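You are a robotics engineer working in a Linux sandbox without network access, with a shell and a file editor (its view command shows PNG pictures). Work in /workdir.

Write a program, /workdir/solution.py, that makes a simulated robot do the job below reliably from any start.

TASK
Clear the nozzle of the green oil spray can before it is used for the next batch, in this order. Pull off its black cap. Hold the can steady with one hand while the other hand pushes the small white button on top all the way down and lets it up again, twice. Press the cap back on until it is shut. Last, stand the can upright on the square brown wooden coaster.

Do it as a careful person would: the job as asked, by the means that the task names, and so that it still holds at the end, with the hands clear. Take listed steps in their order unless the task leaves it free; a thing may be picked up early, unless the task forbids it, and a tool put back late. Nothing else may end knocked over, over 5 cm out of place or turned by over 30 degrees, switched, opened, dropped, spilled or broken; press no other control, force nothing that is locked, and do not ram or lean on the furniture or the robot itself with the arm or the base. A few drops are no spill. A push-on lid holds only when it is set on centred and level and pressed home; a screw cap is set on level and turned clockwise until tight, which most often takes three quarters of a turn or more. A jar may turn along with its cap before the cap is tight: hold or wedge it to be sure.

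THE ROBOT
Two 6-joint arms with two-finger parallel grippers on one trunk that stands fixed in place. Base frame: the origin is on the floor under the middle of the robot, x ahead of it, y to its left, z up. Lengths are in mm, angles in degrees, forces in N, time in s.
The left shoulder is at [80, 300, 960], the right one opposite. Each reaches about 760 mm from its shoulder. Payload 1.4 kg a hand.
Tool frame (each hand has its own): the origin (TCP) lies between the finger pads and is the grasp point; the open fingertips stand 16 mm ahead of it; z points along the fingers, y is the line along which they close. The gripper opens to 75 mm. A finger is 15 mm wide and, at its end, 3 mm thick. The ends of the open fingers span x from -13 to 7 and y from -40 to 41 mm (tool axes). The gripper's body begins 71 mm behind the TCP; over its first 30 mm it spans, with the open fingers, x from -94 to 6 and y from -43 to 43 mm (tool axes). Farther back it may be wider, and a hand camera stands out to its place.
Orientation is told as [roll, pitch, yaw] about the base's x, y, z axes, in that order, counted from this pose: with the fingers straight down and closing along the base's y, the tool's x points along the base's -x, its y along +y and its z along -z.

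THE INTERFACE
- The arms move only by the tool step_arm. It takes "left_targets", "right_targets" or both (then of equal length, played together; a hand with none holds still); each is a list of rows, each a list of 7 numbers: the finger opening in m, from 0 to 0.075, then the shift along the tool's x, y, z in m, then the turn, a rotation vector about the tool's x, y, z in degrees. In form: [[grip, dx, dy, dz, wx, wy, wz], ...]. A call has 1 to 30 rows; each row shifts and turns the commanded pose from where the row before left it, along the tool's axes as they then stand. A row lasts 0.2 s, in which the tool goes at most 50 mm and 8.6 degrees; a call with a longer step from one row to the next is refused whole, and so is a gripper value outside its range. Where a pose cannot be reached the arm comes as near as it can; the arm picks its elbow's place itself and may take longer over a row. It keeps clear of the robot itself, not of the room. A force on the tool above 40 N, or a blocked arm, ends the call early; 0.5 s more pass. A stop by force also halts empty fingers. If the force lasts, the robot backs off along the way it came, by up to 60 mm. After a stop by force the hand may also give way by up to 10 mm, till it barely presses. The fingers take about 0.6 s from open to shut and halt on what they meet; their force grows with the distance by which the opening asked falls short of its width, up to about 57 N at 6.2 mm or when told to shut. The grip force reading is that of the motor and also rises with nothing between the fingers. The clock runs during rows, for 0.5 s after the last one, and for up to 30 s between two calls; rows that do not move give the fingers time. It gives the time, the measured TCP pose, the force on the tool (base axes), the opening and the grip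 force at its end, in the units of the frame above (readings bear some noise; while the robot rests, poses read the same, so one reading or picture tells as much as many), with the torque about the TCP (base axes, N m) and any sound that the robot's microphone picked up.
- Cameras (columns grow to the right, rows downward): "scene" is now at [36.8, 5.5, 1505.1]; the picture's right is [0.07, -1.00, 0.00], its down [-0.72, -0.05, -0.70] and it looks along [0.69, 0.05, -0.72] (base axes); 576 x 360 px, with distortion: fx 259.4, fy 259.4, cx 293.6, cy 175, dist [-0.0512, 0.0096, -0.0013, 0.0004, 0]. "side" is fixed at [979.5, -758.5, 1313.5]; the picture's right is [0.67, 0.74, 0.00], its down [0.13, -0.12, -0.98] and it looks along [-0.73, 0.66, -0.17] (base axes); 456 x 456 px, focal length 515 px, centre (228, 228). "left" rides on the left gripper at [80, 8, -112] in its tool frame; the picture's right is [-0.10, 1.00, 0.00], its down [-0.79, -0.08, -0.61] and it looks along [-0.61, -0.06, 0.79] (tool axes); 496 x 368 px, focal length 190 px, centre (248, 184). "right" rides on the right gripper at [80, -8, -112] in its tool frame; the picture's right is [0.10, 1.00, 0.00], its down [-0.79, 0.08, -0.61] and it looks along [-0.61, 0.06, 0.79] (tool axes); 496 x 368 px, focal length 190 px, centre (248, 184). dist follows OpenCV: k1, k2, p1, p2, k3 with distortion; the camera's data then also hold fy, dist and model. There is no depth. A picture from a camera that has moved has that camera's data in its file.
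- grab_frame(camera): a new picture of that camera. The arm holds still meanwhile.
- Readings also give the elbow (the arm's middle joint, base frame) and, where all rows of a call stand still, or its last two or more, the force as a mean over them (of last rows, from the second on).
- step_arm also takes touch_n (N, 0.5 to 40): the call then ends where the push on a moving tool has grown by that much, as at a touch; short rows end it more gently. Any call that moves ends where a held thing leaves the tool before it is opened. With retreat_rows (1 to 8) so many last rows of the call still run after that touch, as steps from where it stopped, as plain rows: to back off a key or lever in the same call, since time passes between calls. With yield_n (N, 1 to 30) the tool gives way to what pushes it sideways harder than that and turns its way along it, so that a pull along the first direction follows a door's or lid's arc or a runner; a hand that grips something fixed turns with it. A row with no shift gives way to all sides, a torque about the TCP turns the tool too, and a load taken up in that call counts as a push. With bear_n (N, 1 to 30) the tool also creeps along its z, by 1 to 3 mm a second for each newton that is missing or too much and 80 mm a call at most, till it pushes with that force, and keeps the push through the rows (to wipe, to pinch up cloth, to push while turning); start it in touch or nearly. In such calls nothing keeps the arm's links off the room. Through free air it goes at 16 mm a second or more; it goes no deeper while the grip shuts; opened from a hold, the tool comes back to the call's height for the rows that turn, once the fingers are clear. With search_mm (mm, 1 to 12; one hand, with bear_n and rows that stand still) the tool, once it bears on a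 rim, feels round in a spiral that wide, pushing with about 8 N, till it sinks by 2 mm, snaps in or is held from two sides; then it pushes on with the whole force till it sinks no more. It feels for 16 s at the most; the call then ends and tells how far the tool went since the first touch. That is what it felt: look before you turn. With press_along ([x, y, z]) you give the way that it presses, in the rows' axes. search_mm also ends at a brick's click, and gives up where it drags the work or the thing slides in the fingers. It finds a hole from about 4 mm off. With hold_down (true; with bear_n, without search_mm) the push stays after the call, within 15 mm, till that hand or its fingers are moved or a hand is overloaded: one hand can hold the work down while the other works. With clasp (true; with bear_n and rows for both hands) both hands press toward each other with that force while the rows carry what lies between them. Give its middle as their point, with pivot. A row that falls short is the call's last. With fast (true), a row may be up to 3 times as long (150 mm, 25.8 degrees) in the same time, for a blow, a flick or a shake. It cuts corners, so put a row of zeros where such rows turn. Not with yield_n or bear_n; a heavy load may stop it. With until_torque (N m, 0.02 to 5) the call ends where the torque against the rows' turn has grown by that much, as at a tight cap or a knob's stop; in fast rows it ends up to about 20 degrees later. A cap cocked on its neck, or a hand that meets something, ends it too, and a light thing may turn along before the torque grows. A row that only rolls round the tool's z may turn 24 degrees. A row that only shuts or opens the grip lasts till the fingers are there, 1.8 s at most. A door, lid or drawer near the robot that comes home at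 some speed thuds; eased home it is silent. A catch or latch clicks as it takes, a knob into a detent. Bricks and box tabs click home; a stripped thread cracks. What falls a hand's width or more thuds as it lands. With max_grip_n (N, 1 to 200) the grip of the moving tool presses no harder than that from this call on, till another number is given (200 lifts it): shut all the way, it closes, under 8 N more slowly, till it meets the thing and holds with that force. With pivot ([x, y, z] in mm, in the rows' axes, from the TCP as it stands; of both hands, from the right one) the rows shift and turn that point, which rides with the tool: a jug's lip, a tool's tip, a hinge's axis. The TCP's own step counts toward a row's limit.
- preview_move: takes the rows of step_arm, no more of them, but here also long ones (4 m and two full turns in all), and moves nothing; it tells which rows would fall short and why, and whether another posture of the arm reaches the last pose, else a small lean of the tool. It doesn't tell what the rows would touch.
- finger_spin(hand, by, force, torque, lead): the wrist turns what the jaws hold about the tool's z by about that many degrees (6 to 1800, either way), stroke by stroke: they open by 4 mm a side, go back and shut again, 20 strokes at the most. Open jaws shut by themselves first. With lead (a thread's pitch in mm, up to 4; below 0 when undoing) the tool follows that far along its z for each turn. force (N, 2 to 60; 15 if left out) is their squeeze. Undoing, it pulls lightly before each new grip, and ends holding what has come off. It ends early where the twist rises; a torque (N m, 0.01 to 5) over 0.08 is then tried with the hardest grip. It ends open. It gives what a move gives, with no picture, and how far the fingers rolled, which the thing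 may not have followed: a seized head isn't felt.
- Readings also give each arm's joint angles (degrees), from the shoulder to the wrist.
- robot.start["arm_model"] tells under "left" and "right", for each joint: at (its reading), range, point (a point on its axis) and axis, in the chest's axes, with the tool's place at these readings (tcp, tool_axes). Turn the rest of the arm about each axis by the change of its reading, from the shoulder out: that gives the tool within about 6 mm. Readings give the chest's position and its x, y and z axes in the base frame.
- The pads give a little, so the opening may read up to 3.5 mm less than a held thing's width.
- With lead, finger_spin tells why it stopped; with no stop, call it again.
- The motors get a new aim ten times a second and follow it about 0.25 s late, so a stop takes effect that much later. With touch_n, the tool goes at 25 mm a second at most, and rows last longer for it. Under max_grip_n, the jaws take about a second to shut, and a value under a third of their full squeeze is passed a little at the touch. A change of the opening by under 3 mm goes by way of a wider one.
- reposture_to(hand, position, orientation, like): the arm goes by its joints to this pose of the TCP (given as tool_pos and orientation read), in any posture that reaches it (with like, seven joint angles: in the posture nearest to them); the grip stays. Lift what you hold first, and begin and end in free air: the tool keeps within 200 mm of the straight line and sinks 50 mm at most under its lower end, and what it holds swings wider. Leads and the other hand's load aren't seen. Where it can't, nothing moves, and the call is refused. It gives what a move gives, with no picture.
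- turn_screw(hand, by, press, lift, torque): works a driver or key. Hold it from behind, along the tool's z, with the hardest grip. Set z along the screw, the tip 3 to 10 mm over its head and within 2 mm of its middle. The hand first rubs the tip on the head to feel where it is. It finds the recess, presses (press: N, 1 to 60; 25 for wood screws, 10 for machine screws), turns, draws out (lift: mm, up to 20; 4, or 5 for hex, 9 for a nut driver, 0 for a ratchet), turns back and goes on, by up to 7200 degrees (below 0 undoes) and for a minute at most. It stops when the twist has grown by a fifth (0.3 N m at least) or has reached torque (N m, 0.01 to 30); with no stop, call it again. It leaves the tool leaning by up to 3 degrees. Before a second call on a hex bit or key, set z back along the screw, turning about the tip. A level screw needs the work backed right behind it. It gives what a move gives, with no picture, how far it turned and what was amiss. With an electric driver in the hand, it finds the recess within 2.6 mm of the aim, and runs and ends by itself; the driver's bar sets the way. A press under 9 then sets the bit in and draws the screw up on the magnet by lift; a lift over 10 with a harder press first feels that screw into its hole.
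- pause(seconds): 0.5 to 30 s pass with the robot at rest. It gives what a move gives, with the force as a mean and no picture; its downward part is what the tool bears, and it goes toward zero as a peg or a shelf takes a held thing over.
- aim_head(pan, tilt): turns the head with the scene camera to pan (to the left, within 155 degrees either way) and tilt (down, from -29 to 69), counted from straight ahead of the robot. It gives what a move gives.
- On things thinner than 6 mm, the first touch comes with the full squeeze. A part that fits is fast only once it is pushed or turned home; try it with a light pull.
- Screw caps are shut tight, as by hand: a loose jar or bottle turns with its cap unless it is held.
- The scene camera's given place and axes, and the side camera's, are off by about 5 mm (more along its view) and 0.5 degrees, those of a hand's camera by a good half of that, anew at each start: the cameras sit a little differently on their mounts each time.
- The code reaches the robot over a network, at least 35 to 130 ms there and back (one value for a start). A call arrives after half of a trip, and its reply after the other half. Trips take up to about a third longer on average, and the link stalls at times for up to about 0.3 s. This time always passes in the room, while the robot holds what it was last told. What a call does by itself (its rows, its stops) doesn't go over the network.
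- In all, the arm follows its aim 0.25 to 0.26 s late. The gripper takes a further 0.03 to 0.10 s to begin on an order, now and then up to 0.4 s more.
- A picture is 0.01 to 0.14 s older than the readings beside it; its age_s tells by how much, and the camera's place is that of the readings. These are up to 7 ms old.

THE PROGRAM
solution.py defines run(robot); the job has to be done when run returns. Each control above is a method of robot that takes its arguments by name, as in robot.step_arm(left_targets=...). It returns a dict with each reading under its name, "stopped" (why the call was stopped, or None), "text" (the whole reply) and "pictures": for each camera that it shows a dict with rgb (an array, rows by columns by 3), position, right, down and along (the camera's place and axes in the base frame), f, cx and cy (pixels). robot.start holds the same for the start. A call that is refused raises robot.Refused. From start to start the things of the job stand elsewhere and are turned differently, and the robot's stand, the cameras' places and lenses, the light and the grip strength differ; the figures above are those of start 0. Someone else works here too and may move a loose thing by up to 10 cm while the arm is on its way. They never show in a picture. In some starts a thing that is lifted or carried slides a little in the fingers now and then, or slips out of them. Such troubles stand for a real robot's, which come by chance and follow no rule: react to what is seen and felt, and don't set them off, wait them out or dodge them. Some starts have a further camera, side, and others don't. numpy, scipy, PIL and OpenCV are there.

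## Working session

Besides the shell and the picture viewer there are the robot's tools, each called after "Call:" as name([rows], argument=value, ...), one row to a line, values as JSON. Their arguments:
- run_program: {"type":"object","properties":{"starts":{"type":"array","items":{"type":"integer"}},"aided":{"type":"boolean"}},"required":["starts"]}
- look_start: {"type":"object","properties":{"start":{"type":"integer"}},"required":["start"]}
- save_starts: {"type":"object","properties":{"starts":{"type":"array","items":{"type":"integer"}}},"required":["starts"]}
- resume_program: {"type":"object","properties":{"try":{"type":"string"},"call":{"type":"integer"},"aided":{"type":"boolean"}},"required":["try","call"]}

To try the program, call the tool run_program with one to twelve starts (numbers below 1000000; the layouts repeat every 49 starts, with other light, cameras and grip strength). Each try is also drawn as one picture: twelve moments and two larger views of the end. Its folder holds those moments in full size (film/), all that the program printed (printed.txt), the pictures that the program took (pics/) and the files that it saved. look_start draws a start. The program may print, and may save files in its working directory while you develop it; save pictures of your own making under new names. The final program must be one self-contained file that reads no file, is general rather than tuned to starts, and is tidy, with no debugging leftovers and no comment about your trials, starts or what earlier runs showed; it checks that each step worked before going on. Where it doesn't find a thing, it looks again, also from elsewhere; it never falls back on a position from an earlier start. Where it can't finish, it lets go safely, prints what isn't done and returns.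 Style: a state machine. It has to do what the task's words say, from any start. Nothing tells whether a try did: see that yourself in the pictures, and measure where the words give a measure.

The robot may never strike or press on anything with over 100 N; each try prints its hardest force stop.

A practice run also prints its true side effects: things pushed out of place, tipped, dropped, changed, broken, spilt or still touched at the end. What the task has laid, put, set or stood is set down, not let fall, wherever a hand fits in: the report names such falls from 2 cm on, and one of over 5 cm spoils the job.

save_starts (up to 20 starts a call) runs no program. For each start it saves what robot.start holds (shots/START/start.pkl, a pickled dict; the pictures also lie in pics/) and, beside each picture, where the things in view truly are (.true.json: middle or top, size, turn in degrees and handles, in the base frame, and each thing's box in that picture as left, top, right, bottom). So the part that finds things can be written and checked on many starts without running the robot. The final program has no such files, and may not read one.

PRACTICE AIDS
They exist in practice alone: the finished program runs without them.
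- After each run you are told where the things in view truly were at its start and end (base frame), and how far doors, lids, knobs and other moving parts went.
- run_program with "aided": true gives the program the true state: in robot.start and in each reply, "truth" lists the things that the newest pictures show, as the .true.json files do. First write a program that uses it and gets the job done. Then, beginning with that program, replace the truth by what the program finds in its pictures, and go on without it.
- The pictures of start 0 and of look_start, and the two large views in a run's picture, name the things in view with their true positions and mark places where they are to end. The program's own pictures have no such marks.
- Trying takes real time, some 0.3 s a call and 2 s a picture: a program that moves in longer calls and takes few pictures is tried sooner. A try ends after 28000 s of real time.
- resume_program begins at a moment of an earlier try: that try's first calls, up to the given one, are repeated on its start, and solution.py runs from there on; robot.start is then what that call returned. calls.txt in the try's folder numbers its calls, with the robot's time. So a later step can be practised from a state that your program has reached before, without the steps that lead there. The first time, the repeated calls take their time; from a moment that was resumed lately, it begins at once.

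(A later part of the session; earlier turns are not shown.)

```bash
cd /workdir && cat src/a_head.py src/b_vision.py
```

```text
"""Clear the nozzle of the oil spray can: cap off, two presses, cap on, can onto the coaster.

The right hand holds the can, the left hand works the cap and the button.
Lengths are in mm, angles in degrees, forces in N.
"""
from collections import namedtuple

import cv2
import numpy as np
from scipy.optimize import least_squares
from scipy.spatial.transform import Rotation

UP = np.array([0.0, 0.0, 1.0])
COUNTER_Z = 940.0

# The things. Heights on the can count from its foot.
CAN_RADIUS = 28.0
LABEL_TOP = 130.0
BAND_WIDTH = 6.0
CAP_RADIUS = 28.5
CAP_SEAT = 133.0
CAP_HEIGHT = 62.0
BUTTON_TOP = 167.0
COASTER_SIDE = 94.0
COASTER_HEIGHT = 9.0


# ---------------------------------------------------------------- geometry

def unit(v):
    return v / np.linalg.norm(v, axis=-1, keepdims=True)


def dot(a, b):
    return np.sum(a * b, axis=-1, keepdims=True)


def heading(azimuth):
    return np.array([np.cos(np.radians(azimuth)), np.sin(np.radians(azimuth)), 0.0])


def azimuth_of(v):
    return float(np.degrees(np.arctan2(v[1], v[0])))


def angle_between(a, b):
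    return float(np.degrees(np.arccos(np.clip(unit(a) @ unit(b), -1, 1))))


def turn(rotation_vector):
    return Rotation.from_rotvec(rotation_vector).as_matrix()


def turn_vector(matrix):
    return Rotation.from_matrix(matrix).as_rotvec()


def turn_onto(a, b):
    """The shortest turn that takes the unit vector a to b."""
    axis = np.cross(a, b)
    return turn(axis / max(np.linalg.norm(axis), 1e-12) * np.radians(angle_between(a, b)))


def side_axes(azimuth, pitch):
    """Tool axes with the fingers along the azimuth, pitched down, closing on the level."""
    z = heading(azimuth) * np.cos(np.radians(pitch)) - UP * np.sin(np.radians(pitch))
    y = heading(azimuth + 90)
    return np.column_stack([np.cross(y, z), y, z])


class Pose(namedtuple("Pose", "p R")):
    """Place and axes of a tool."""

    def shifted(self, shift):
        return Pose(self.p + shift, self.R)


class Axis(namedtuple("Axis", "foot up")):
    """A round thing: the middle of its foot and the way it points."""

    def at(self, height):
        return self.foot + height * self.up

    def seen_from(self, pose):
        return Axis(pose.R.T @ (self.foot - pose.p), pose.R.T @ self.up)

    def carried_by(self, pose):
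        return Axis(pose.p + pose.R @ self.foot, pose.R @ self.up)


# ---------------------------------------------------------------- vision

# Kinds of edge: the label's side, its top, the foot of its pale top band, the cap's outline.
LABEL, RIM, BAND, DARK = range(4)
Outline = namedtuple("Outline", "points normals kinds parts")


class View:
    """A picture with its camera, evened out for brightness and colour cast."""

    def __init__(self, picture):
        self.origin = np.array(picture["position"], float)
        self.axes = np.array([picture["right"], picture["down"], picture["along"]], float)
        self.focal = np.array([picture["f"], picture.get("fy", picture["f"])])
        self.centre = np.array([picture["cx"], picture["cy"]]) - 0.5
        self.dist = picture.get("dist", (0.0,) * 5)
        rgb = cv2.GaussianBlur(picture["rgb"].astype(np.float32), (0, 0), 0.6)
        bright = np.percentile(rgb.mean(2), 70)
        red, green, blue = np.moveaxis(np.log(rgb * (120 / bright) + 10), 2, 0)
        light, over_red, over_blue = (red + green + blue) / 3, green - red, green - blue
        grey = (light > np.median(light)) & (np.abs(over_red) < 0.15) & (np.abs(over_blue) < 0.25)
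        if grey.mean() > 0.03:
            over_red, over_blue = over_red - np.median(over_red[grey]), over_blue - np.median(over_blue[grey])
        greenness = np.clip((over_red - 0.03) / 0.08, 0, 1) * np.clip((over_blue - 0.1) / 0.12, 0, 1)
        self.maps = np.dstack([light, over_red, over_blue, greenness]).astype(np.float32)

    def project(self, points):
        local = (points - self.origin) @ self.axes.T
        depth = np.maximum(local[..., 2], 1.0)
        x, y = local[..., 0] / depth, local[..., 1] / depth
        k1, k2, p1, p2, k3 = self.dist
        r = np.minimum(x * x + y * y, 4.0)
        gain = 1 + r * (k1 + r * (k2 + r * k3))
        bent = (x * gain + 2 * p1 * x * y + p2 * (r + 2 * x * x),
                y * gain + 2 * p2 * x * y + p1 * (r + 2 * y * y))
        return np.stack(bent, -1) * self.focal + self.centre

    def sample(self, points):
        """Light, green over red, green over blue and greenness at these points; NaN outside the picture."""
        pixels = self.project(points).astype(np.float32)
        count = pixels.size // 2
        flat = np.resize(pixels, (count // 256 + 1, 256, 2))
        values = cv2.remap(self.maps, flat, None, cv2.INTER_LINEAR,
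                           borderMode=cv2.BORDER_CONSTANT, borderValue=(np.nan,) * 4)
        return np.moveaxis(values.reshape(-1, 4)[:count].reshape(pixels.shape[:-1] + (4,)), -1, 0)


def outline(view, foot, up, pieces):
    """Points on the outline of round things (N feet and axes), with normals one pixel long.

    A piece is (shape, kind, radius, low, high). The shape "sides" gives both edges from low to high;
    "top" and "bottom" give the outermost arc of an end, "ring" the near arc.
    """
    foot, up = foot[:, None], up[:, None]
    to_camera = view.origin - foot
    camera_height = dot(to_camera, up)
    across = to_camera - camera_height * up
    distance = np.linalg.norm(across, axis=-1, keepdims=True)
    near = across / distance
    side = np.cross(up, near)
    points, normals, kinds, parts = [], [], [], []
    for shape, kind, radius, low, high in pieces:
        grazing = np.arccos(np.minimum(radius / distance, 1.0))
        if shape == "sides":
            heights = np.linspace(low, high, max(4, int((high - low) / 4)))[None, :, None]
            edges = [(sign * grazing, heights) for sign in (-1, 1)]
        else:
            spread = np.linspace(-0.85, 0.85, 14)[None, :, None]
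            far = {"top": camera_height > high, "bottom": camera_height < high, "ring": False}[shape]
            edges = [(np.where(far, np.pi + spread * (np.pi - grazing), spread * grazing), high)]
        for angle, height in edges:
            radial = np.cos(angle) * near + np.sin(angle) * side
            point = foot + height * up + radius * radial
            ray = point - view.origin
            if shape == "sides":
                normal = np.broadcast_to(radial, point.shape)
            else:
                normal = unit(np.cross(np.cross(up, radial), ray))
                normal = normal * np.sign(dot(normal, up)) * (-1 if shape == "bottom" else 1)
            points.append(point)
            normals.append(normal * (ray @ view.axes[2])[..., None] / view.focal[0])
            kinds += [kind] * point.shape[1]
            parts += [len(points) - 1] * point.shape[1]
    return Outline(np.concatenate(points, 1), np.concatenate(normals, 1), np.array(kinds), np.array(parts))


def edge_step(view, points, normals, kinds, reach):
    """How strongly the colour changes across outline points, in the way their kind calls for."""
    light, over_red, over_blue, _ = view.sample(points - reach * normals) - view.sample(points + reach * normals)
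    any_step = np.sqrt((light / 0.25) ** 2 + (over_red / 0.15) ** 2 + (over_blue / 0.2) ** 2)
    choices = [any_step, over_blue / 0.25, over_red / 0.15, np.maximum(-light / 0.35, 0.3 * any_step)]
    return np.nan_to_num(np.choose(kinds, choices))


def edge_score(view, line, reach):
    """For each outline point, how well the picture bears it out (about 1 at best)."""
    points, normals, kinds = line.points, line.normals, line.kinds
    ray = unit(points - view.origin)
    across = np.tanh(edge_step(view, points, normals, kinds, reach))
    along = np.tanh(np.abs(edge_step(view, points, np.cross(ray, normals), kinds, reach)))
    outside = np.nan_to_num(view.sample(points + (reach + 1.5) * normals))
    inside = np.nan_to_num(view.sample(points - (reach + 1.5) * normals))
    black = np.clip((4.7 - inside[0]) / 0.7, 0, 1) * (1 - inside[3]) * (inside[0] > 0)
    fitting = np.choose(kinds, [0.85 + 0.15 * inside[3], inside[3] * 0.5 + 0.5, inside[3], 0.6 + 0.4 * black])
    return (across - 0.6 * along) * fitting - 0.8 * outside[3] * (kinds != BAND)


CAN_BODY = [("sides", LABEL, CAN_RADIUS, 12, LABEL_TOP - 2), ("ring", RIM, CAN_RADIUS, 0, LABEL_TOP),
            ("ring", BAND, CAN_RADIUS, 0, LABEL_TOP - BAND_WIDTH)]
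CAPPED_CAN = CAN_BODY + [("sides", DARK, CAP_RADIUS, CAP_SEAT + 4, CAP_SEAT + CAP_HEIGHT - 4),
                         ("top", DARK, CAP_RADIUS - 1, 0, CAP_SEAT + CAP_HEIGHT)]
LOOSE_CAP = [("sides", DARK, CAP_RADIUS, 3, CAP_HEIGHT - 4), ("top", DARK, CAP_RADIUS - 1, 0, CAP_HEIGHT),
             ("bottom", DARK, CAP_RADIUS, 0, 0)]


class RoundFit:
    """Fits a round thing's outline in one view, about a guess.

    The five unknowns are the shift of its axis point at the given height, and its lean.
    """

    def __init__(self, view, pieces, guess, height, spread):
        self.view, self.pieces, self.height = view, pieces, height
        self.spread = np.array([spread[0], spread[0], spread[1]] + [np.radians(spread[2])] * 2)
        self.guess, self.frame = guess, turn_onto(UP, guess.up)

    def axes(self, values):
        real = np.atleast_2d(values) * self.spread
        up = unit(np.column_stack([real[:, 3:], np.ones(len(real))])) @ self.frame.T
        return self.guess.at(self.height) + real[:, :3] @ self.frame.T - self.height * up, up

    def line(self, values):
        return outline(self.view, *self.axes(values), self.pieces)

    def values_of(self, foot, up):
        lean = up @ self.frame
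        shift = (foot + self.height * up - self.guess.at(self.height)) @ self.frame
        return np.column_stack([shift, lean[:, :2] / lean[:, 2:]]) / self.spread

    def score(self, cloud, reach):
        return edge_score(self.view, self.line(cloud), reach).mean(1) - 0.003 * np.sum(cloud ** 2, -1)

    def side_planes(self, sign):
        """Normals of the planes through the camera and the best straight edges near one side of the guess."""
        sides = [piece for piece in self.pieces if piece[0] == "sides"]
        line = outline(self.view, self.guess.foot[None], self.guess.up[None], sides)
        chosen = line.parts % 2 == (sign > 0)
        points, normals = line.points[0, chosen], line.normals[0, chosen]
        pixel = np.linalg.norm(normals, axis=1, keepdims=True)
        step, normals = np.median(pixel) / 2, normals / pixel
        count = int(min(3 * self.spread[0], 40) / step)
        offsets = np.arange(-count, count + 1) * step
        beside = Outline(points + offsets[:, None, None] * normals, normals * pixel, line.kinds[chosen], None)
        table = edge_score(self.view, beside, 1.2)
        ends = np.arange(len(offsets))
        share = (points - points[0]) @ self.guess.up / ((points[-1] - points[0]) @ self.guess.up)
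        sums = sum(table[np.rint(ends[:, None] * (1 - t) + ends * t).astype(int), k] for k, t in enumerate(share))
        lean = (offsets[:, None] - offsets) / np.linalg.norm(points[-1] - points[0]) / self.spread[3]
        sums = (sums / len(share) - 0.008 * lean ** 2).astype(np.float32)
        low, high = np.nonzero(sums == cv2.dilate(sums, np.ones((5, 5))))
        best = np.argsort(-sums[low, high])[:14]
        inward = (sides[0][2] - sides[-1][2]) * normals[-1]
        planes = unit(np.cross(points[0] + offsets[low[best], None] * normals[0] - self.view.origin,
                               points[-1] + inward + offsets[high[best], None] * normals[-1] - self.view.origin))
        return planes * np.sign(planes @ normals[0])[:, None]

    def side_pairs(self):
        """The axes that pairs of straight edges call for, each at several heights."""
        first, second = self.side_planes(-1), self.side_planes(1)
        first, second = np.repeat(first, len(second), 0), np.tile(second, (len(first), 1))
        up = unit(np.cross(first, second) + 1e-9)
        up *= np.sign(up @ self.guess.up)[:, None]
        on_axis = self.view.origin - self.pieces[0][2] * (first + second) / np.maximum(1 + dot(first, second), 1e-3)
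        foot = on_axis + (dot(self.guess.at(self.height) - on_axis, up) - self.height) * up
        values = self.values_of(foot, up)
        values = values[np.argsort(np.sum(values ** 2, 1))[:100]]
        heights = np.outer(np.linspace(-2.5, 2.5, 31), [0, 0, 1, 0, 0])
        return (values[:, None] + heights).reshape(-1, 5)

    def narrow(self, cloud, reaches):
        """A shrinking random search for the outline that the picture bears out best."""
        random = np.random.default_rng(0)
        for reach in reaches:
            best = cloud[np.argsort(-self.score(cloud, reach))[:20]]
            steps = random.multivariate_normal(np.zeros(5), np.cov(best.T) + 1e-3 * np.eye(5), 400)
            cloud = np.vstack([best, best[random.integers(0, 20, 400)] + steps * random.uniform(0.1, 1.0, (400, 1))])
        return cloud[0]

    def search(self):
        scattered = np.random.default_rng(0).normal(size=(1500, 5))
        found = np.array([self.narrow(scattered, (5, 4, 3, 2, 1.5, 1.2, 1.2)),
                          self.narrow(self.side_pairs(), (1.5, 1.2, 1.2, 1.2))])
        return found[self.score(found, 1.2).argmax()]

    def refine(self, values):
        """Pulls the outline onto the steepest edge next to each of its points."""
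        offsets = np.arange(-2.0, 2.01, 0.2)
        for _ in range(2):
            line = self.line(values)
            points, normals = line.points[0], line.normals[0]
            beside = points + offsets[:, None, None] * normals
            peak = edge_step(self.view, beside, normals, line.kinds, 0.8).argmax(0)
            edge = points + offsets[peak, None] * normals
            weight = np.sqrt(np.clip(edge_score(self.view, line._replace(points=edge[None]), 1.2)[0], 0, 1))
            weight *= (peak > 0) & (peak < len(offsets) - 1)

            def misses(trial):
                off = dot(self.line(trial).points[0] - edge, normals)[:, 0] / dot(normals, normals)[:, 0]
                soft = np.sign(off) * np.sqrt(np.log1p((off / 0.5) ** 2))
                return np.concatenate([1.2 * weight * soft, trial])

            values = least_squares(misses, values, max_nfev=12).x
        return values

    def solve(self):
        """The axis found, and how well the picture bears out the part of its outline that is in view."""
        rough = self.search()
        values = self.refine(rough)
        if self.score(values, 1.2)[0] < 0.92 * self.score(rough, 1.2)[0]:
            values = rough
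        line = self.line(values)
        each = edge_score(self.view, line, 1.5)[0]
        foot, up = self.axes(values)
        in_view = np.isfinite(self.view.sample(line.points)[0, 0])
        return Axis(foot[0], up[0]), float(each.sum() / max(in_view.sum(), 30))


def counter_grid(x_range, y_range, step, height=COUNTER_Z):
    x, y = np.meshgrid(np.arange(*x_range, step), np.arange(*y_range, step), indexing="ij")
    return np.dstack([x, y, np.full(x.shape, height)])


def best_upright(view, pieces, feet, body):
    """Of the given places on the counter, where an upright round thing fits best, and how well.

    body(feet) tells how much the thing's inside looks the part there, from 0 to 1.
    """
    feet = feet[np.argsort(-body(feet))[:1500]]
    for step, reach in ((1.5, 2.0), (0.5, 1.2), (0.0, 1.2)):
        line = outline(view, feet, np.tile(UP, (len(feet), 1)), pieces)
        score = edge_score(view, line, reach).mean(1) * np.minimum(2 * body(feet), 1)
        best = feet[score.argmax()]
        feet = best + step * counter_grid((-5, 6), (-5, 6), 1, 0).reshape(-1, 3)
    return Axis(best, UP), float(score.max())


def front_face(view, feet, radius, heights):
    """The maps on the side of upright round things that faces the camera."""
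    near = unit((view.origin - feet) * [1, 1, 0])
    side = np.cross(UP, near)
    points = [feet + radius * (np.cos(a) * near + np.sin(a) * side) + h * UP for a in (-0.7, 0, 0.7) for h in heights]
    return np.nan_to_num(view.sample(np.stack(points, 1)))


def blackness(maps):
    return np.mean(np.clip((4.3 - maps[0]) / 0.6, 0, 1) * (maps[0] > 0) * (1 - maps[3]), 1)


def find_can(view, capped, stand=COUNTER_Z):
    """The can standing on the counter: a green body, under a black top if it is capped."""
    def body(feet):
        green = front_face(view, feet, CAN_RADIUS, (50, 70, 90, 105, 118))[3].mean(1)
        return green * blackness(front_face(view, feet, CAP_RADIUS, (145, 165, 185))) if capped else green

    pieces = (CAPPED_CAN if capped else CAN_BODY) + [("bottom", LABEL, CAN_RADIUS, 0, 0)]
    return best_upright(view, pieces, counter_grid((300, 900), (-560, 560), 4, stand).reshape(-1, 3), body)


def find_cap(view, near):
    """The cap standing on the counter, within 15 cm of a place."""
    def body(feet):
        return blackness(front_face(view, feet, CAP_RADIUS, (8, 22, 38, 54)))

    feet = counter_grid((near[0] - 150, near[0] + 150), (near[1] - 150, near[1] + 150), 3).reshape(-1, 3)
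    return best_upright(view, LOOSE_CAP, feet, body)


def square_score(view, middles, yaws, reach):
    """How well the dark rim of a dull brown square shows against the lighter wood of the counter."""
    angles = np.radians(yaws[:, None] + [0, 90, 180, 270])
    out = np.dstack([np.cos(angles), np.sin(angles), 0 * angles])[:, :, None]
    rim = middles[:, None, None] + out * COASTER_SIDE / 2 + np.cross(UP, out) * np.linspace(-38, 38, 9)[:, None]
    facing = dot(out, view.origin - rim) > 0
    top = rim + UP * COASTER_HEIGHT
    around = view.sample(np.where(facing, rim, top) + reach * out)
    line = view.sample(np.where(facing, (rim + top) / 2, top) - (reach - 3) * out)
    face = view.sample(top - (reach + 5) * out)
    step = np.tanh((around[0] - line[0]) / 0.6) * np.clip((around[0] - face[0]) / 0.15 + 0.3, 0, 1)
    valley = 0.6 + 0.4 * np.tanh((face[0] - line[0]) / 0.2)
    brown = np.clip((face[2] - face[1] - 0.05) / 0.1, 0, 1) * np.clip((around[2] - around[1] - 0.15) / 0.12, 0, 1)
    return np.nan_to_num(step * valley * brown * (1 - face[3])).mean((1, 2))


def find_coaster(view, can):
    """The middle of the square brown coaster, and how well it shows. The can may stand on it."""
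    feet = counter_grid((300, 900), (-560, 400), 6).reshape(-1, 3)
    face = view.sample(feet[:, None] + counter_grid((-24, 25), (-24, 25), 24, COASTER_HEIGHT).reshape(-1, 3))
    ring = view.sample(feet[:, None] + np.array([78 * heading(a) for a in range(0, 360, 30)]))
    darker = np.nan_to_num(np.median(ring[0], 1) - face[0].mean(1) - face[0].std(1))
    brown = np.clip(np.nan_to_num(face[2] - face[1] - 0.05) / 0.1, 0, 1).mean(1)
    feet = np.vstack([feet[np.argsort(-np.minimum(darker, 0.4) * brown)[:500]],
                      feet[np.linalg.norm((feet - can)[:, :2], axis=1) < 75]])
    middles, yaws = np.repeat(feet, 15, 0), np.tile(np.arange(0, 90, 6.0), len(feet))
    nudges = np.stack(np.meshgrid(*[np.arange(-2, 3)] * 3), -1).reshape(-1, 3)
    for step, reach, keep in ((2.0, 6, 20), (0.7, 4, 2), (0.0, 4, 1)):
        score = square_score(view, middles, yaws, reach)
        best = np.argsort(-score)[:keep]
        middles = (middles[best, None] + step * nudges * [1, 1, 0]).reshape(-1, 3)
        yaws = (yaws[best, None] + step * nudges[:, 2]).ravel()
    return middles[0], float(score.max())


def find_edge(view):
    """The x of the counter's front edge: where its wood colour begins."""
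    maps = view.sample(counter_grid((250, 700), (-200, 260), 2))
    woody = np.nan_to_num(np.clip(-maps[1], 0, 0.3) + 0.5 * np.clip(maps[2], 0, 0.6)) * (maps[0] > 3.6)
    profile = np.median(woody, 1)
    rise = [profile[k:k + 25].mean() - profile[k - 10:k].mean() for k in range(10, len(profile) - 25)]
    return 250 + 2.0 * (10 + int(np.argmax(rise))), float(max(rise))
```

```bash
cd /workdir && cat src/c_arm.py src/d_job.py src/z_dev.py
```

```text
# ---------------------------------------------------------------- arms

class Kinematics:
    """The six joints of one arm, from the robot's own model. Angles are in radians here."""

    JOINTS = [0, 1, 3, 4, 5, 6]
    STIFFNESS = np.array([80.0, 80.0, 80.0, 10.0, 10.0, 10.0])  # N m per radian
    USUAL = np.radians([0, 30, 80, 20, 90, 0])

    def __init__(self, model, chest):
        self.rest = np.radians(model["at"])[self.JOINTS]
        self.limits = np.radians(model["range"])[self.JOINTS]
        self.points = np.array(model["point"])[self.JOINTS] + chest
        self.axes = unit(np.array(model["axis"])[self.JOINTS])
        self.tool = Pose(np.array(model["tcp"]) + chest, turn(turn_vector(np.array(model["tool_axes"]).T)))
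        self.base = self.points[0]

    def forward(self, joints):
        """The tool's pose, and its Jacobian (mm and radians)."""
        R, shift, axes, points = np.eye(3), np.zeros(3), [], []
        for point, axis, own in zip(self.points, self.axes, turn(self.axes * (joints - self.rest)[:, None])):
            axes.append(R @ axis)
            points.append(shift + R @ point)
            shift, R = shift + R @ (point - own @ point), R @ own
        pose = Pose(shift + R @ self.tool.p, R @ self.tool.R)
        return pose, np.hstack([np.cross(axes, pose.p - np.array(points)), axes]).T

    def inverse(self, pose):
        """Joint angles for a pose, or None where it is out of reach."""
        joints, scale = self.USUAL.copy(), np.array([1, 1, 1, 200, 200, 200.0])
        for _ in range(40):
            reached, jacobian = self.forward(joints)
            miss = np.concatenate([pose.p - reached.p, turn_vector(pose.R @ reached.R.T)]) * scale
            if np.linalg.norm(miss) < 0.2:
                return joints
            jacobian = jacobian * scale[:, None]
            step = np.linalg.solve(jacobian.T @ jacobian + 20 * np.eye(6), jacobian.T @ miss)
            joints = np.clip(joints + step * min(1, 0.5 / np.abs(step).max()), *self.limits.T)
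        return None

    def margin(self, pose):
        """Degrees left to the nearest joint limit or to the stretched elbow; -1 out of reach."""
        joints = self.inverse(pose)
        if joints is None:
            return -1.0
        room = np.degrees(np.minimum(joints - self.limits[:, 0], self.limits[:, 1] - joints))
        return float(min(room.min(), np.degrees(joints[2]) - 20))

    def straining(self, pose, force):
        """The pose to command so that the soft joints, held at the given pose, exert this force and torque."""
        joints = self.inverse(pose)
        if joints is None or not np.any(force):
            return pose
        before, jacobian = self.forward(joints)
        after, _ = self.forward(joints + jacobian.T @ (force * [1e-3, 1e-3, 1e-3, 1, 1, 1]) / self.STIFFNESS)
        return Pose(pose.p + after.p - before.p, after.R @ before.R.T @ pose.R)

    def radial(self, place):
        return azimuth_of(place - self.base)


FAST, STEADY, SLOW = 28.0, 12.0, 6.0  # mm a row
OPEN = 75.0
NO_FORCE = np.zeros(6)


def upward(newtons, torque=(0.0, 0.0, 0.0)):
    """A force along the upright, with a torque in N m."""
    return np.concatenate([newtons * UP, torque])


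class Setback(Exception):
    """A step did not work out."""


class Hand:
    """Moves one tool to where it is to be read, allowing for the give of its joints."""

    def __init__(self, body, name):
        self.body, self.name = body, name
        start = body.robot.start
        self.arm = Kinematics(start["arm_model"][name], np.array(start["chest position"]))
        self.grip = OPEN
        self.sync()

    @property
    def pose(self):
        reading = self.body.reading
        R = Rotation.from_euler("xyz", reading[self.name + "_orientation"], degrees=True).as_matrix()
        return Pose(np.array(reading[self.name + "_tool_pos"], float), R * [-1, 1, -1])

    @property
    def width(self):
        return self.body.reading[self.name + "_gripper_width"]

    @property
    def holding(self):
        return self.grip == 0 and 48 < self.width < 62

    def sync(self):
        """Takes the measured pose as the commanded one, as the robot does after a stop."""
        self.aim = self.command = self.pose
        self.trim, self.force = np.zeros(6), NO_FORCE

    def rows_to(self, pose):
        shift, spin = pose.p - self.command.p, turn_vector(self.command.R.T @ pose.R)
        count = int(max(np.linalg.norm(shift) / 48, np.linalg.norm(np.degrees(spin)) / 8.3)) + 1
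        rows = [[self.grip / 1000, *((self.command.R @ turn(spin * k / count)).T @ shift / count / 1000),
                 *(np.degrees(spin) / count)] for k in range(count)]
        self.command = pose
        return rows

    def path(self, target=None, speed=FAST, force=None, trim=None, count=None):
        """Rows that go straight to the target and change to the force given, starting and ending gently."""
        target = self.aim if target is None else target
        force = self.force if force is None else force
        trim = self.trim if trim is None else trim
        shift, spin = target.p - self.aim.p, turn_vector(target.R @ self.aim.R.T)
        count = count or 1 + int(max(np.linalg.norm(shift + trim[:3] - self.trim[:3]) / speed,
                                     np.linalg.norm(np.degrees(spin)) / (2 + speed / 9),
                                     np.linalg.norm(force - self.force) / 2))
        rows = []
        for share in (1 - np.cos(np.linspace(0, np.pi, count + 1)[1:])) / 2:
            offset = self.trim + share * (trim - self.trim)
            pose = Pose(self.aim.p + share * shift + offset[:3], turn(offset[3:]) @ turn(share * spin) @ self.aim.R)
            rows += self.rows_to(self.arm.straining(pose, self.force + share * (force - self.force)))
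        self.aim, self.force, self.trim = target, force, trim
        return rows

    def still(self, count):
        return [[self.grip / 1000] + [0.0] * 6] * count

    def move(self, target=None, speed=FAST, force=None, trim=None):
        self.body.play({self: self.path(target, speed, force, trim)})

    def reach(self, target, speed=FAST, force=None, within=1.5):
        """Moves, and then works off what the readings show to be missing."""
        far = np.linalg.norm(target.p - self.aim.p) > 150
        self.move(target, speed, force, trim=self.trim / 2 if far else None)
        for _ in range(3):
            miss = np.concatenate([target.p - self.pose.p, turn_vector(target.R @ self.pose.R.T)])
            if np.linalg.norm(miss[:3]) < within and np.linalg.norm(np.degrees(miss[3:])) < within * 0.7:
                return
            if np.linalg.norm(self.trim[:3] + miss[:3]) > 40:
                raise Setback(f"the {self.name} hand is held up")
            self.move(speed=SLOW, trim=self.trim + 0.9 * miss)

    def pulse(self, peak, end):
        """Rows that raise the force to a peak, keep it a moment, and bring it down to the end value."""
        return self.path(force=peak, count=7) + self.still(2) + self.path(force=end, count=3)

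    def relax(self):
        """Stops pushing, and stays where it is."""
        self.move(self.pose, STEADY, force=NO_FORCE)

        self.grip = opening
        self.body.play({self: self.still(2)})

    def back_off(self, distance):
        self.move(self.aim.shifted(-distance * self.aim.R[:, 2]), STEADY)

    def look(self):
        return self.body.look(self.name)


class Body:
    """The robot's two hands, its cameras and its microphone."""

    def __init__(self, robot):
        self.robot, self.reading = robot, robot.start
        self.sounds = ""
        self.left, self.right = Hand(self, "left"), Hand(self, "right")

    def play(self, rows):
        """Plays each hand's rows together. A hand with fewer rows waits at its last."""
        length = max(map(len, rows.values()))
        rows = {hand: np.array(own + hand.still(length - len(own))).tolist() for hand, own in rows.items()}
        for first in range(0, length, 30):
            reply = self.robot.step_arm(**{hand.name + "_targets": own[first:first + 30] for hand, own in rows.items()})
            self.reading = reply
            self.sounds += "".join(line for line in reply["text"].splitlines() if "heard" in line)
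            if reply["stopped"] or "out of reach" in reply["text"]:
                for hand in rows:
                    hand.sync()
                raise Setback(reply["stopped"] or "a pose was out of reach")

    def listen(self):
        """What has been heard since the last time of asking."""
        sounds, self.sounds = self.sounds, ""
        return sounds

    def look(self, camera):
        return View(self.robot.grab_frame(camera=camera)["pictures"][camera])

    def look_around(self):
        """Views of the counter from the head, turned another way for each."""
        for pan, tilt in ((-3, 47), (-18, 42), (15, 52)):
            if np.abs(np.subtract(self.reading["head pan, tilt"], (pan, tilt))).max() > 2:
                self.reading = self.robot.aim_head(pan=pan, tilt=tilt)
            yield self.look("scene")


# ---------------------------------------------------------------- the job

# How a hand takes a thing: the tool point's height on its axis, how far short of the axis, the pitch.
Grasp = namedtuple("Grasp", "height short pitch")
CAN_GRASP = Grasp(96.0, 4.0, 11.0)  # low enough to keep off the cap, pitched to keep the camera off the counter
CAP_GRASP = Grasp(43.0, 3.0, 30.0)
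SEATED_CAP_GRASP = CAP_GRASP._replace(height=CAP_SEAT + CAP_GRASP.height)
ON_BUTTON = Grasp(BUTTON_TOP + 7.0, 0.0, 12.0)

# The hands work face to face at a spot near the counter's edge, where both are at their stiffest.
HOLD_AZIMUTH, WORK_AZIMUTH, PARK_AZIMUTH = 90.0, -67.0, -45.0
CAN_WEIGHT = 2.6
CARRY_HEIGHT = 23.0


def grasp_pose(thing, grasp, azimuth, standoff=0.0):
    level = turn_onto(UP, thing.up)
    R = level @ side_axes(azimuth, grasp.pitch)
    return Pose(thing.at(grasp.height) - grasp.short * level @ heading(azimuth) - standoff * R[:, 2], R)


def swung(pose, about, to, angle):
    """The pose, turned about the upright through one point and moved with it to another."""
    spin = turn(np.radians(angle) * UP)
    return Pose(to + spin @ (pose.p - about), spin @ pose.R)


def sight(hand, pieces, guess, height, spread):
    """Where the hand's camera sees a round thing that should be near the guess.

    The spread is the doubt about the guess: sideways, along the axis, and in its lean.
    """
    view = hand.look()
    for doubt in (np.array(spread), np.maximum(spread, (14, 14, 4))):
        thing, score = RoundFit(view, pieces, guess, height, doubt).solve()
        if score > 0.42:
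            return thing
    raise Setback(f"the {hand.name} hand does not see what it is after")


def close_in(hand, pieces, thing, grasp, azimuth, standoffs, raised=0.0):
    """Steers the hand up to a thing by its own camera; gives the thing as last seen."""
    def goal(standoff):
        return grasp_pose(thing, grasp, azimuth, standoff).shifted(raised * UP)

    hand.reach(goal(standoffs[0]).shifted((30 - raised) * UP), within=5)
    spread = (14, 14, 4)
    for standoff in standoffs[1:]:
        thing = sight(hand, pieces, thing, grasp.height, spread)
        spread = (8, 5, 2.5)
        way, ahead = goal(standoff).p - hand.pose.p, goal(standoff).R[:, 2]
        if abs(way @ goal(standoff).R[:, 1]) > 8:
            hand.move(goal(standoff + way @ ahead), STEADY)
        hand.reach(goal(standoff), STEADY, within=3 if standoff else 1.5)
    for _ in range(3):
        thing = sight(hand, pieces, thing, grasp.height, (5, 3, 2))
        if np.linalg.norm(goal(0).p - hand.pose.p) < 3 and angle_between(goal(0).R[:, 1], hand.pose.R[:, 1]) < 2:
            break
        hand.reach(goal(0), SLOW)
    return thing


class Load:
    """A thing in a hand. Poses are given as for the first grip; a slide in the fingers is made up for."""

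    def __init__(self, hand, pieces, thing, grasp, azimuth, weight=0.0):
        self.hand, self.pieces, self.height, self.weight = hand, pieces, grasp.height, weight
        self.thing = close_in(hand, pieces, thing, grasp, azimuth, (90, 35, 0))
        hand.set_grip(0)
        if not hand.holding:
            raise Setback(f"the {hand.name} hand closed to {hand.width:.0f} mm")
        self.taken_at = hand.pose
        self.first = self.now = self.thing.seen_from(self.taken_at)

    def corrected(self, pose):
        R = pose.R @ turn_onto(self.now.up, self.first.up)
        return Pose(pose.p + pose.R @ self.first.foot - R @ self.now.foot, R)

    def check(self, least=4.0):
        """Looks at how the thing sits in the fingers; tells whether it has slid by more than the least."""
        hand = self.hand
        if not hand.holding:
            raise Setback(f"the {hand.name} hand has lost its load")
        seen = sight(hand, self.pieces, self.now.carried_by(hand.pose), self.height, (3, 6, 2)).seen_from(hand.pose)
        slid = np.linalg.norm(seen.at(self.height) - self.now.at(self.height)) > least
        slid |= angle_between(seen.up, self.now.up) > least
        if slid:
            self.now = seen
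        return slid

    def carry(self, pose, speed=STEADY, within=3.0):
        for _ in range(3):
            self.hand.move(self.corrected(pose), speed, force=upward(self.weight))
            if not self.check():
                break
        self.hand.reach(self.corrected(pose), SLOW, within=within)

    def set_down(self, pose):
        """Lowers the thing till its stand bears it, and lets go."""
        self.carry(pose.shifted(10 * UP), SLOW, within=2.0)
        self.hand.move(self.corrected(pose).shifted(-4 * UP), SLOW / 2)
        self.hand.move(force=upward(-1.0))
        self.hand.relax()
        self.hand.set_grip(OPEN)


class Job:
    """The state machine. Each state does one step, checks it, and names the next state."""

    def __init__(self, robot):
        self.body = Body(robot)
        self.left, self.right = self.body.left, self.body.right
        self.can = self.coaster = self.spot = self.cap_place = None  # as the head sees them
        self.can_for_left = None  # as the left hand sees it
        self.cap = None  # the load of the left hand
        self.capped, self.presses = True, 0

    # -- things that several states do

    @property
    def can_pieces(self):
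        return CAPPED_CAN if self.capped else CAN_BODY

    @staticmethod
    def go_home(hand):
        """Takes the hand back to beside its shoulder, clear of the work and of the head's view."""
        place = np.array([335.0, 1.1 * hand.arm.base[1], 1110.0])
        if hand.pose.p[2] < COUNTER_Z:
            hand.move(Pose(np.array([min(hand.aim.p[0], 300), hand.aim.p[1], 1015]), hand.aim.R))
        hand.move(Pose(place, side_axes(hand.arm.radial(place), 15)), force=NO_FORCE, trim=np.zeros(6))

    def withdraw(self, hand):
        hand.back_off(70)
        hand.move(hand.aim.shifted(25 * UP), STEADY)
        self.go_home(hand)

    def locate(self):
        """Finds the can and the coaster from the head; gives the view that showed them."""
        for view in self.body.look_around():
            can, can_score = find_can(view, self.capped)
            coaster, coaster_score = find_coaster(view, can.foot)
            if np.linalg.norm(can.foot - coaster) < 55:
                can, can_score = find_can(view, self.capped, COUNTER_Z + COASTER_HEIGHT)
            if can_score > 0.45 and coaster_score > 0.22:
                self.can, self.coaster = can, coaster
                return view
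        raise Setback("the can or the coaster is not to be seen")

    @staticmethod
    def can_azimuth(hand, place, wish):
        """The azimuth nearest to the wish, up to 20 degrees off the radial, and the room that it leaves."""
        radial = hand.arm.radial(place)
        for lean in (20, 10, 0):
            azimuth = float(np.clip(np.clip(wish, radial - lean, radial + lean), -62, 62))
            room = hand.arm.margin(grasp_pose(Axis(place, UP), CAN_GRASP, azimuth).shifted(CARRY_HEIGHT * UP))
            if room > 20:
                break
        return azimuth, room

    def move_can(self, hand, azimuth, place, end_azimuth):
        """Lifts the can a little, carries it to a place in short stretches, and sets it down there."""
        load = Load(hand, self.can_pieces, self.can, CAN_GRASP, azimuth, CAN_WEIGHT)
        middle = load.taken_at.p + CAN_GRASP.short * heading(azimuth)
        way = place - self.can.foot
        lift = (COUNTER_Z + CARRY_HEIGHT - self.can.foot[2]) * UP
        for share in np.linspace(0, 1, 2 + int(np.linalg.norm(way) / 110)):
            over = middle + share * way * [1, 1, 0] + lift
            load.carry(swung(load.taken_at, middle, over, share * (end_azimuth - azimuth)), STEADY if share else SLOW)
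        load.set_down(swung(load.taken_at, middle, middle + way, end_azimuth - azimuth))

    def over_can(self, gap, standoff=0.0):
        """The left hand's pose with the held cap in line with the can, this far above its seat."""
        can, cap = self.can_for_left, self.cap.now
        R = grasp_pose(can, CAP_GRASP, WORK_AZIMUTH).R
        R = turn_onto(R @ cap.up, can.up) @ R
        return Pose(can.at(CAP_SEAT + gap) - R @ cap.foot - standoff * heading(WORK_AZIMUTH), R)

    # -- the states

    def get_ready(self):
        self.go_home(self.right)
        self.go_home(self.left)
        return self.survey

    def survey(self):
        edge, rise = find_edge(self.locate())
        if self.capped and self.presses == 2:
            return self.judge_place
        if rise < 0.1:
            raise Setback("the counter's edge is not to be seen")
        spots = [np.array([edge + 62, y, COUNTER_Z]) for y in (100, 120, 140, 160, 180)]
        self.spot = next((spot for spot in spots if np.linalg.norm(spot - self.coaster) > 115), spots[-1])
        if np.linalg.norm(self.can.foot - self.spot) > 25:
            return self.bring_can
        self.spot = self.can.foot
        return self.hold_can

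    def bring_can(self):
        hand, end_azimuth = self.right, HOLD_AZIMUTH - 15
        azimuth, room = self.can_azimuth(hand, self.can.foot, end_azimuth)
        if room < 15 and self.can.foot[1] > 0:
            hand, end_azimuth = self.left, self.left.arm.radial(self.spot)
            azimuth, room = self.can_azimuth(hand, self.can.foot, end_azimuth)
        self.move_can(hand, azimuth, self.spot, end_azimuth)
        self.can = Axis(self.spot, UP)
        if hand is self.left:
            self.withdraw(hand)
        else:
            hand.back_off(70)
        return self.hold_can

    def hold_can(self):
        Load(self.right, self.can_pieces, self.can, CAN_GRASP, HOLD_AZIMUTH)
        self.can_for_left = self.can
        if self.capped:
            return self.pull_cap
        return self.press_button if self.presses < 2 else self.fetch_cap

    def pull_cap(self):
        left, right = self.left, self.right
        self.cap = cap = Load(left, CAPPED_CAN, self.can_for_left, SEATED_CAP_GRASP, WORK_AZIMUTH)
        self.can_for_left = cap.thing
        cap.pieces, cap.height = LOOSE_CAP, CAP_GRASP.height
        cap.first = cap.now = Axis(cap.first.at(CAP_SEAT), cap.first.up)
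        for pull in (11, 14, 18, 23):
            self.body.play({left: left.pulse(upward(pull), upward(7)), right: right.pulse(upward(-pull), upward(-7))})
            if left.pose.p[2] > cap.taken_at.p[2] + 20:
                break
        else:
            raise Setback("the cap does not come off")
        self.capped = not left.holding
        self.body.play({left: left.path(self.over_can(48), force=NO_FORCE, count=6),
                        right: right.path(force=NO_FORCE, count=6)})
        if self.capped:
            raise Setback("the fingers slid off the cap")
        return self.park_cap

    def park_cap(self):
        left, cap = self.left, self.cap
        way = np.array([5.0, 135.0, 0.0])
        seat = cap.first.carried_by(cap.taken_at)
        foot = self.can_for_left.at(CAP_SEAT) + way - CAP_SEAT * seat.up
        parked = swung(cap.taken_at, seat.foot, foot, PARK_AZIMUTH - WORK_AZIMUTH)
        self.cap_place = self.spot + way
        left.move(self.over_can(48, 80), STEADY)
        cap.carry(parked.shifted(30 * UP))
        cap.set_down(parked)
        self.cap = None
        left.back_off(60)
        sight(left, LOOSE_CAP, cap.first.carried_by(parked), CAP_GRASP.height, (8, 6, 3))
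        self.go_home(left)
        return self.press_button if self.presses < 2 else self.fetch_cap

    def press_button(self):
        left = self.left
        left.set_grip(0)
        while self.presses < 2:
            self.can_for_left = close_in(left, CAN_BODY, self.can_for_left, ON_BUTTON, WORK_AZIMUTH - 4,
                                         (70, 30, 0) if left.aim.p[1] > 250 else (0,), raised=15)
            above = left.aim
            left.move(above.shifted(-15 * UP), SLOW)
            self.body.listen()
            give = np.linalg.norm(left.arm.straining(left.aim, upward(-10)).p - left.aim.p) / 10
            self.body.play({left: left.pulse(upward(-22), upward(-min(15, 82 / give)))})
            clicked = "click" in self.body.listen()
            left.move(force=NO_FORCE)
            left.reach(above, SLOW)
            if not (clicked and self.right.holding):
                raise Setback("the button did not click")
            self.presses += 1
        self.withdraw(left)
        left.set_grip(OPEN)
        return self.fetch_cap

    def fetch_cap(self):
        for view in self.body.look_around():
            cap, score = find_cap(view, self.cap_place)
            if score > 0.5:
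                self.cap_place = cap.foot
                self.cap = Load(self.left, LOOSE_CAP, cap, CAP_GRASP, PARK_AZIMUTH)
                return self.shut_cap
        raise Setback("the cap is not to be seen")

    def shut_cap(self):
        left, cap = self.left, self.cap
        cap.carry(cap.taken_at.shifted(25 * UP), SLOW)
        left.reach(self.over_can(30, 85), STEADY, within=4)
        cap.check(least=0)
        left.move(self.over_can(46, 60), STEADY)
        for gap in (46, 22):
            left.reach(self.over_can(gap), STEADY)
            self.can_for_left = sight(left, CAN_BODY, self.can_for_left, LABEL_TOP, (5, 4, 2))
        left.reach(self.over_can(16), SLOW)
        left.move(self.over_can(0), SLOW / 2)
        self.body.listen()
        self.body.play({left: left.pulse(upward(-20), upward(-5))})
        left.move(force=NO_FORCE)
        if "snap" not in self.body.listen():
            raise Setback("the cap did not snap shut")
        self.capped, self.cap = True, None
        left.relax()
        left.set_grip(OPEN)
        left.back_off(60)
        sight(left, CAPPED_CAN, self.can_for_left, LABEL_TOP, (5, 4, 2))
        self.go_home(left)
        return self.let_go

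    def let_go(self):
        self.right.relax()
        self.right.set_grip(OPEN)
        self.withdraw(self.right)
        return self.survey

    def judge_place(self):
        return None if np.linalg.norm((self.can.foot - self.coaster)[:2]) < 13 else self.stand_can

    def stand_can(self):
        hand = self.right
        end_azimuth, _ = self.can_azimuth(hand, self.coaster, hand.arm.radial(self.can.foot))
        azimuth, _ = self.can_azimuth(hand, self.can.foot, end_azimuth)
        self.move_can(hand, azimuth, self.coaster + COASTER_HEIGHT * UP, end_azimuth)
        self.withdraw(hand)
        return self.survey

    def run(self):
        state = self.get_ready
        try:
            for _ in range(30):
                state = state()
                if state is None:
                    print("Done.")
                    return
        except Setback as setback:
            print("Not done:", setback)


def run(robot):
    Job(robot).run()


# ---- development logging
import pickle as _pk, re as _re, traceback as _tb
np.set_printoptions(precision=1, suppress=True, linewidth=200)
_LOG = []
_OUT = open('dev.txt', 'w')
def _p(*a): print(*a, file=_OUT, flush=True)
_T = {}
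class _Spy:
    def __init__(s, r):
        s._r = r; s.start = r.start; s.Refused = r.Refused; s.last = r.start; s.n = 0; s.pic = None
    def __getattr__(s, name):
        def call(**kw):
            r = getattr(s._r, name)(**kw); s.n += 1
            if 'left_tool_pos' in r: s.last = r
            for t in r.get('truth') or []: _T[t['name']] = t
            for c, p in (r.get('pictures') or {}).items(): s.pic = (c, p)
            n = [l for l in r['text'].split('\n') if not l.startswith(('left_', 'right_', 'chest', 'head', 't:', 'left joints', 'right joints')) and l.strip()]
            if name == 'step_arm' and (n or r['stopped']): _p(f'  #{s.n}', r['stopped'], n)
            _LOG.append(('call', s.n, name, {k: v for k, v in r.items() if k not in ('pictures', 'text', 'arm_model')}, dict(_T)))
            return r
        return call
def _truth():
    return ' '.join(f"{k[-6:]}{[int(v) for v in _T[k]['centre']]}t{_T[k].get('tilt')}" for k in ('oil spray can', 'spray can cap', 'wooden coaster') if k in _T)
_run0 = run
def run(robot):
    spy = _Spy(robot)
    solve = RoundFit.solve
    def solve2(self):
        a, q = solve(self)
        _LOG.append(('fit', spy.n, spy.pic, dict(pieces=self.pieces, guess=tuple(self.guess), height=self.height, spread=self.spread, out=tuple(a), q=q, state=st[0], last={k: v for k, v in spy.last.items() if k not in ('pictures', 'text', 'arm_model')}), dict(_T)))
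        _p(f'  #{spy.n} fit', spy.pic[0], a.at(self.height), 'd', a.at(self.height) - self.guess.at(self.height), 'lean', np.degrees(a.up[:2]), f'q {q:.2f}')
        return a, q
    RoundFit.solve = solve2
    look = Body.look
    def look2(self, camera):
        v = look(self, camera)
        if camera == 'scene': _LOG.append(('scene', spy.n, spy.pic, dict(state=st[0]), dict(_T)))
        return v
    Body.look = look2
    play = Body.play
    def play2(self, rows):
        try: return play(self, rows)
        finally:
            for h in rows: _LOG.append(('move', spy.n, h.name, dict(aim=tuple(h.aim), pose=tuple(h.pose), force=h.force, trim=h.trim, state=st[0], w=h.width), dict(_T)))
    Body.play = play2
    check = Load.check
    def check2(self, *a, **k):
        old = self.now; r = check(self, *a, **k)
        if r and not k: _p('  SLID', self.now.at(self.height) - old.at(self.height), angle_between(self.now.up, old.up)); print(f'#{spy.n}', st[0], 'slid', self.now.at(self.height) - old.at(self.height), round(angle_between(self.now.up, old.up)))
        return r
    Load.check = check2
    st = ['']
    def wrap(name):
        f = getattr(Job, name)
        def g(self, *a, **k):
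            st[0] = name
            _p(f"#{spy.n} t={spy.last['t']:.0f} {name}", _truth())
            try: return f(self, *a, **k)
            except Setback as e:
                _p('  SETBACK', e); print(f'#{spy.n}', name, 'SETBACK', e); raise
        g.__name__ = name
        setattr(Job, name, g)
    src = _STATES
    for name in src: wrap(name)
    try: _run0(spy)
    except Exception: print(_tb.format_exc())
    finally:
        _p(f"#{spy.n} t={spy.last['t']:.0f} end", _truth())
        _pk.dump(_LOG, open('log.pkl', 'wb'))
```

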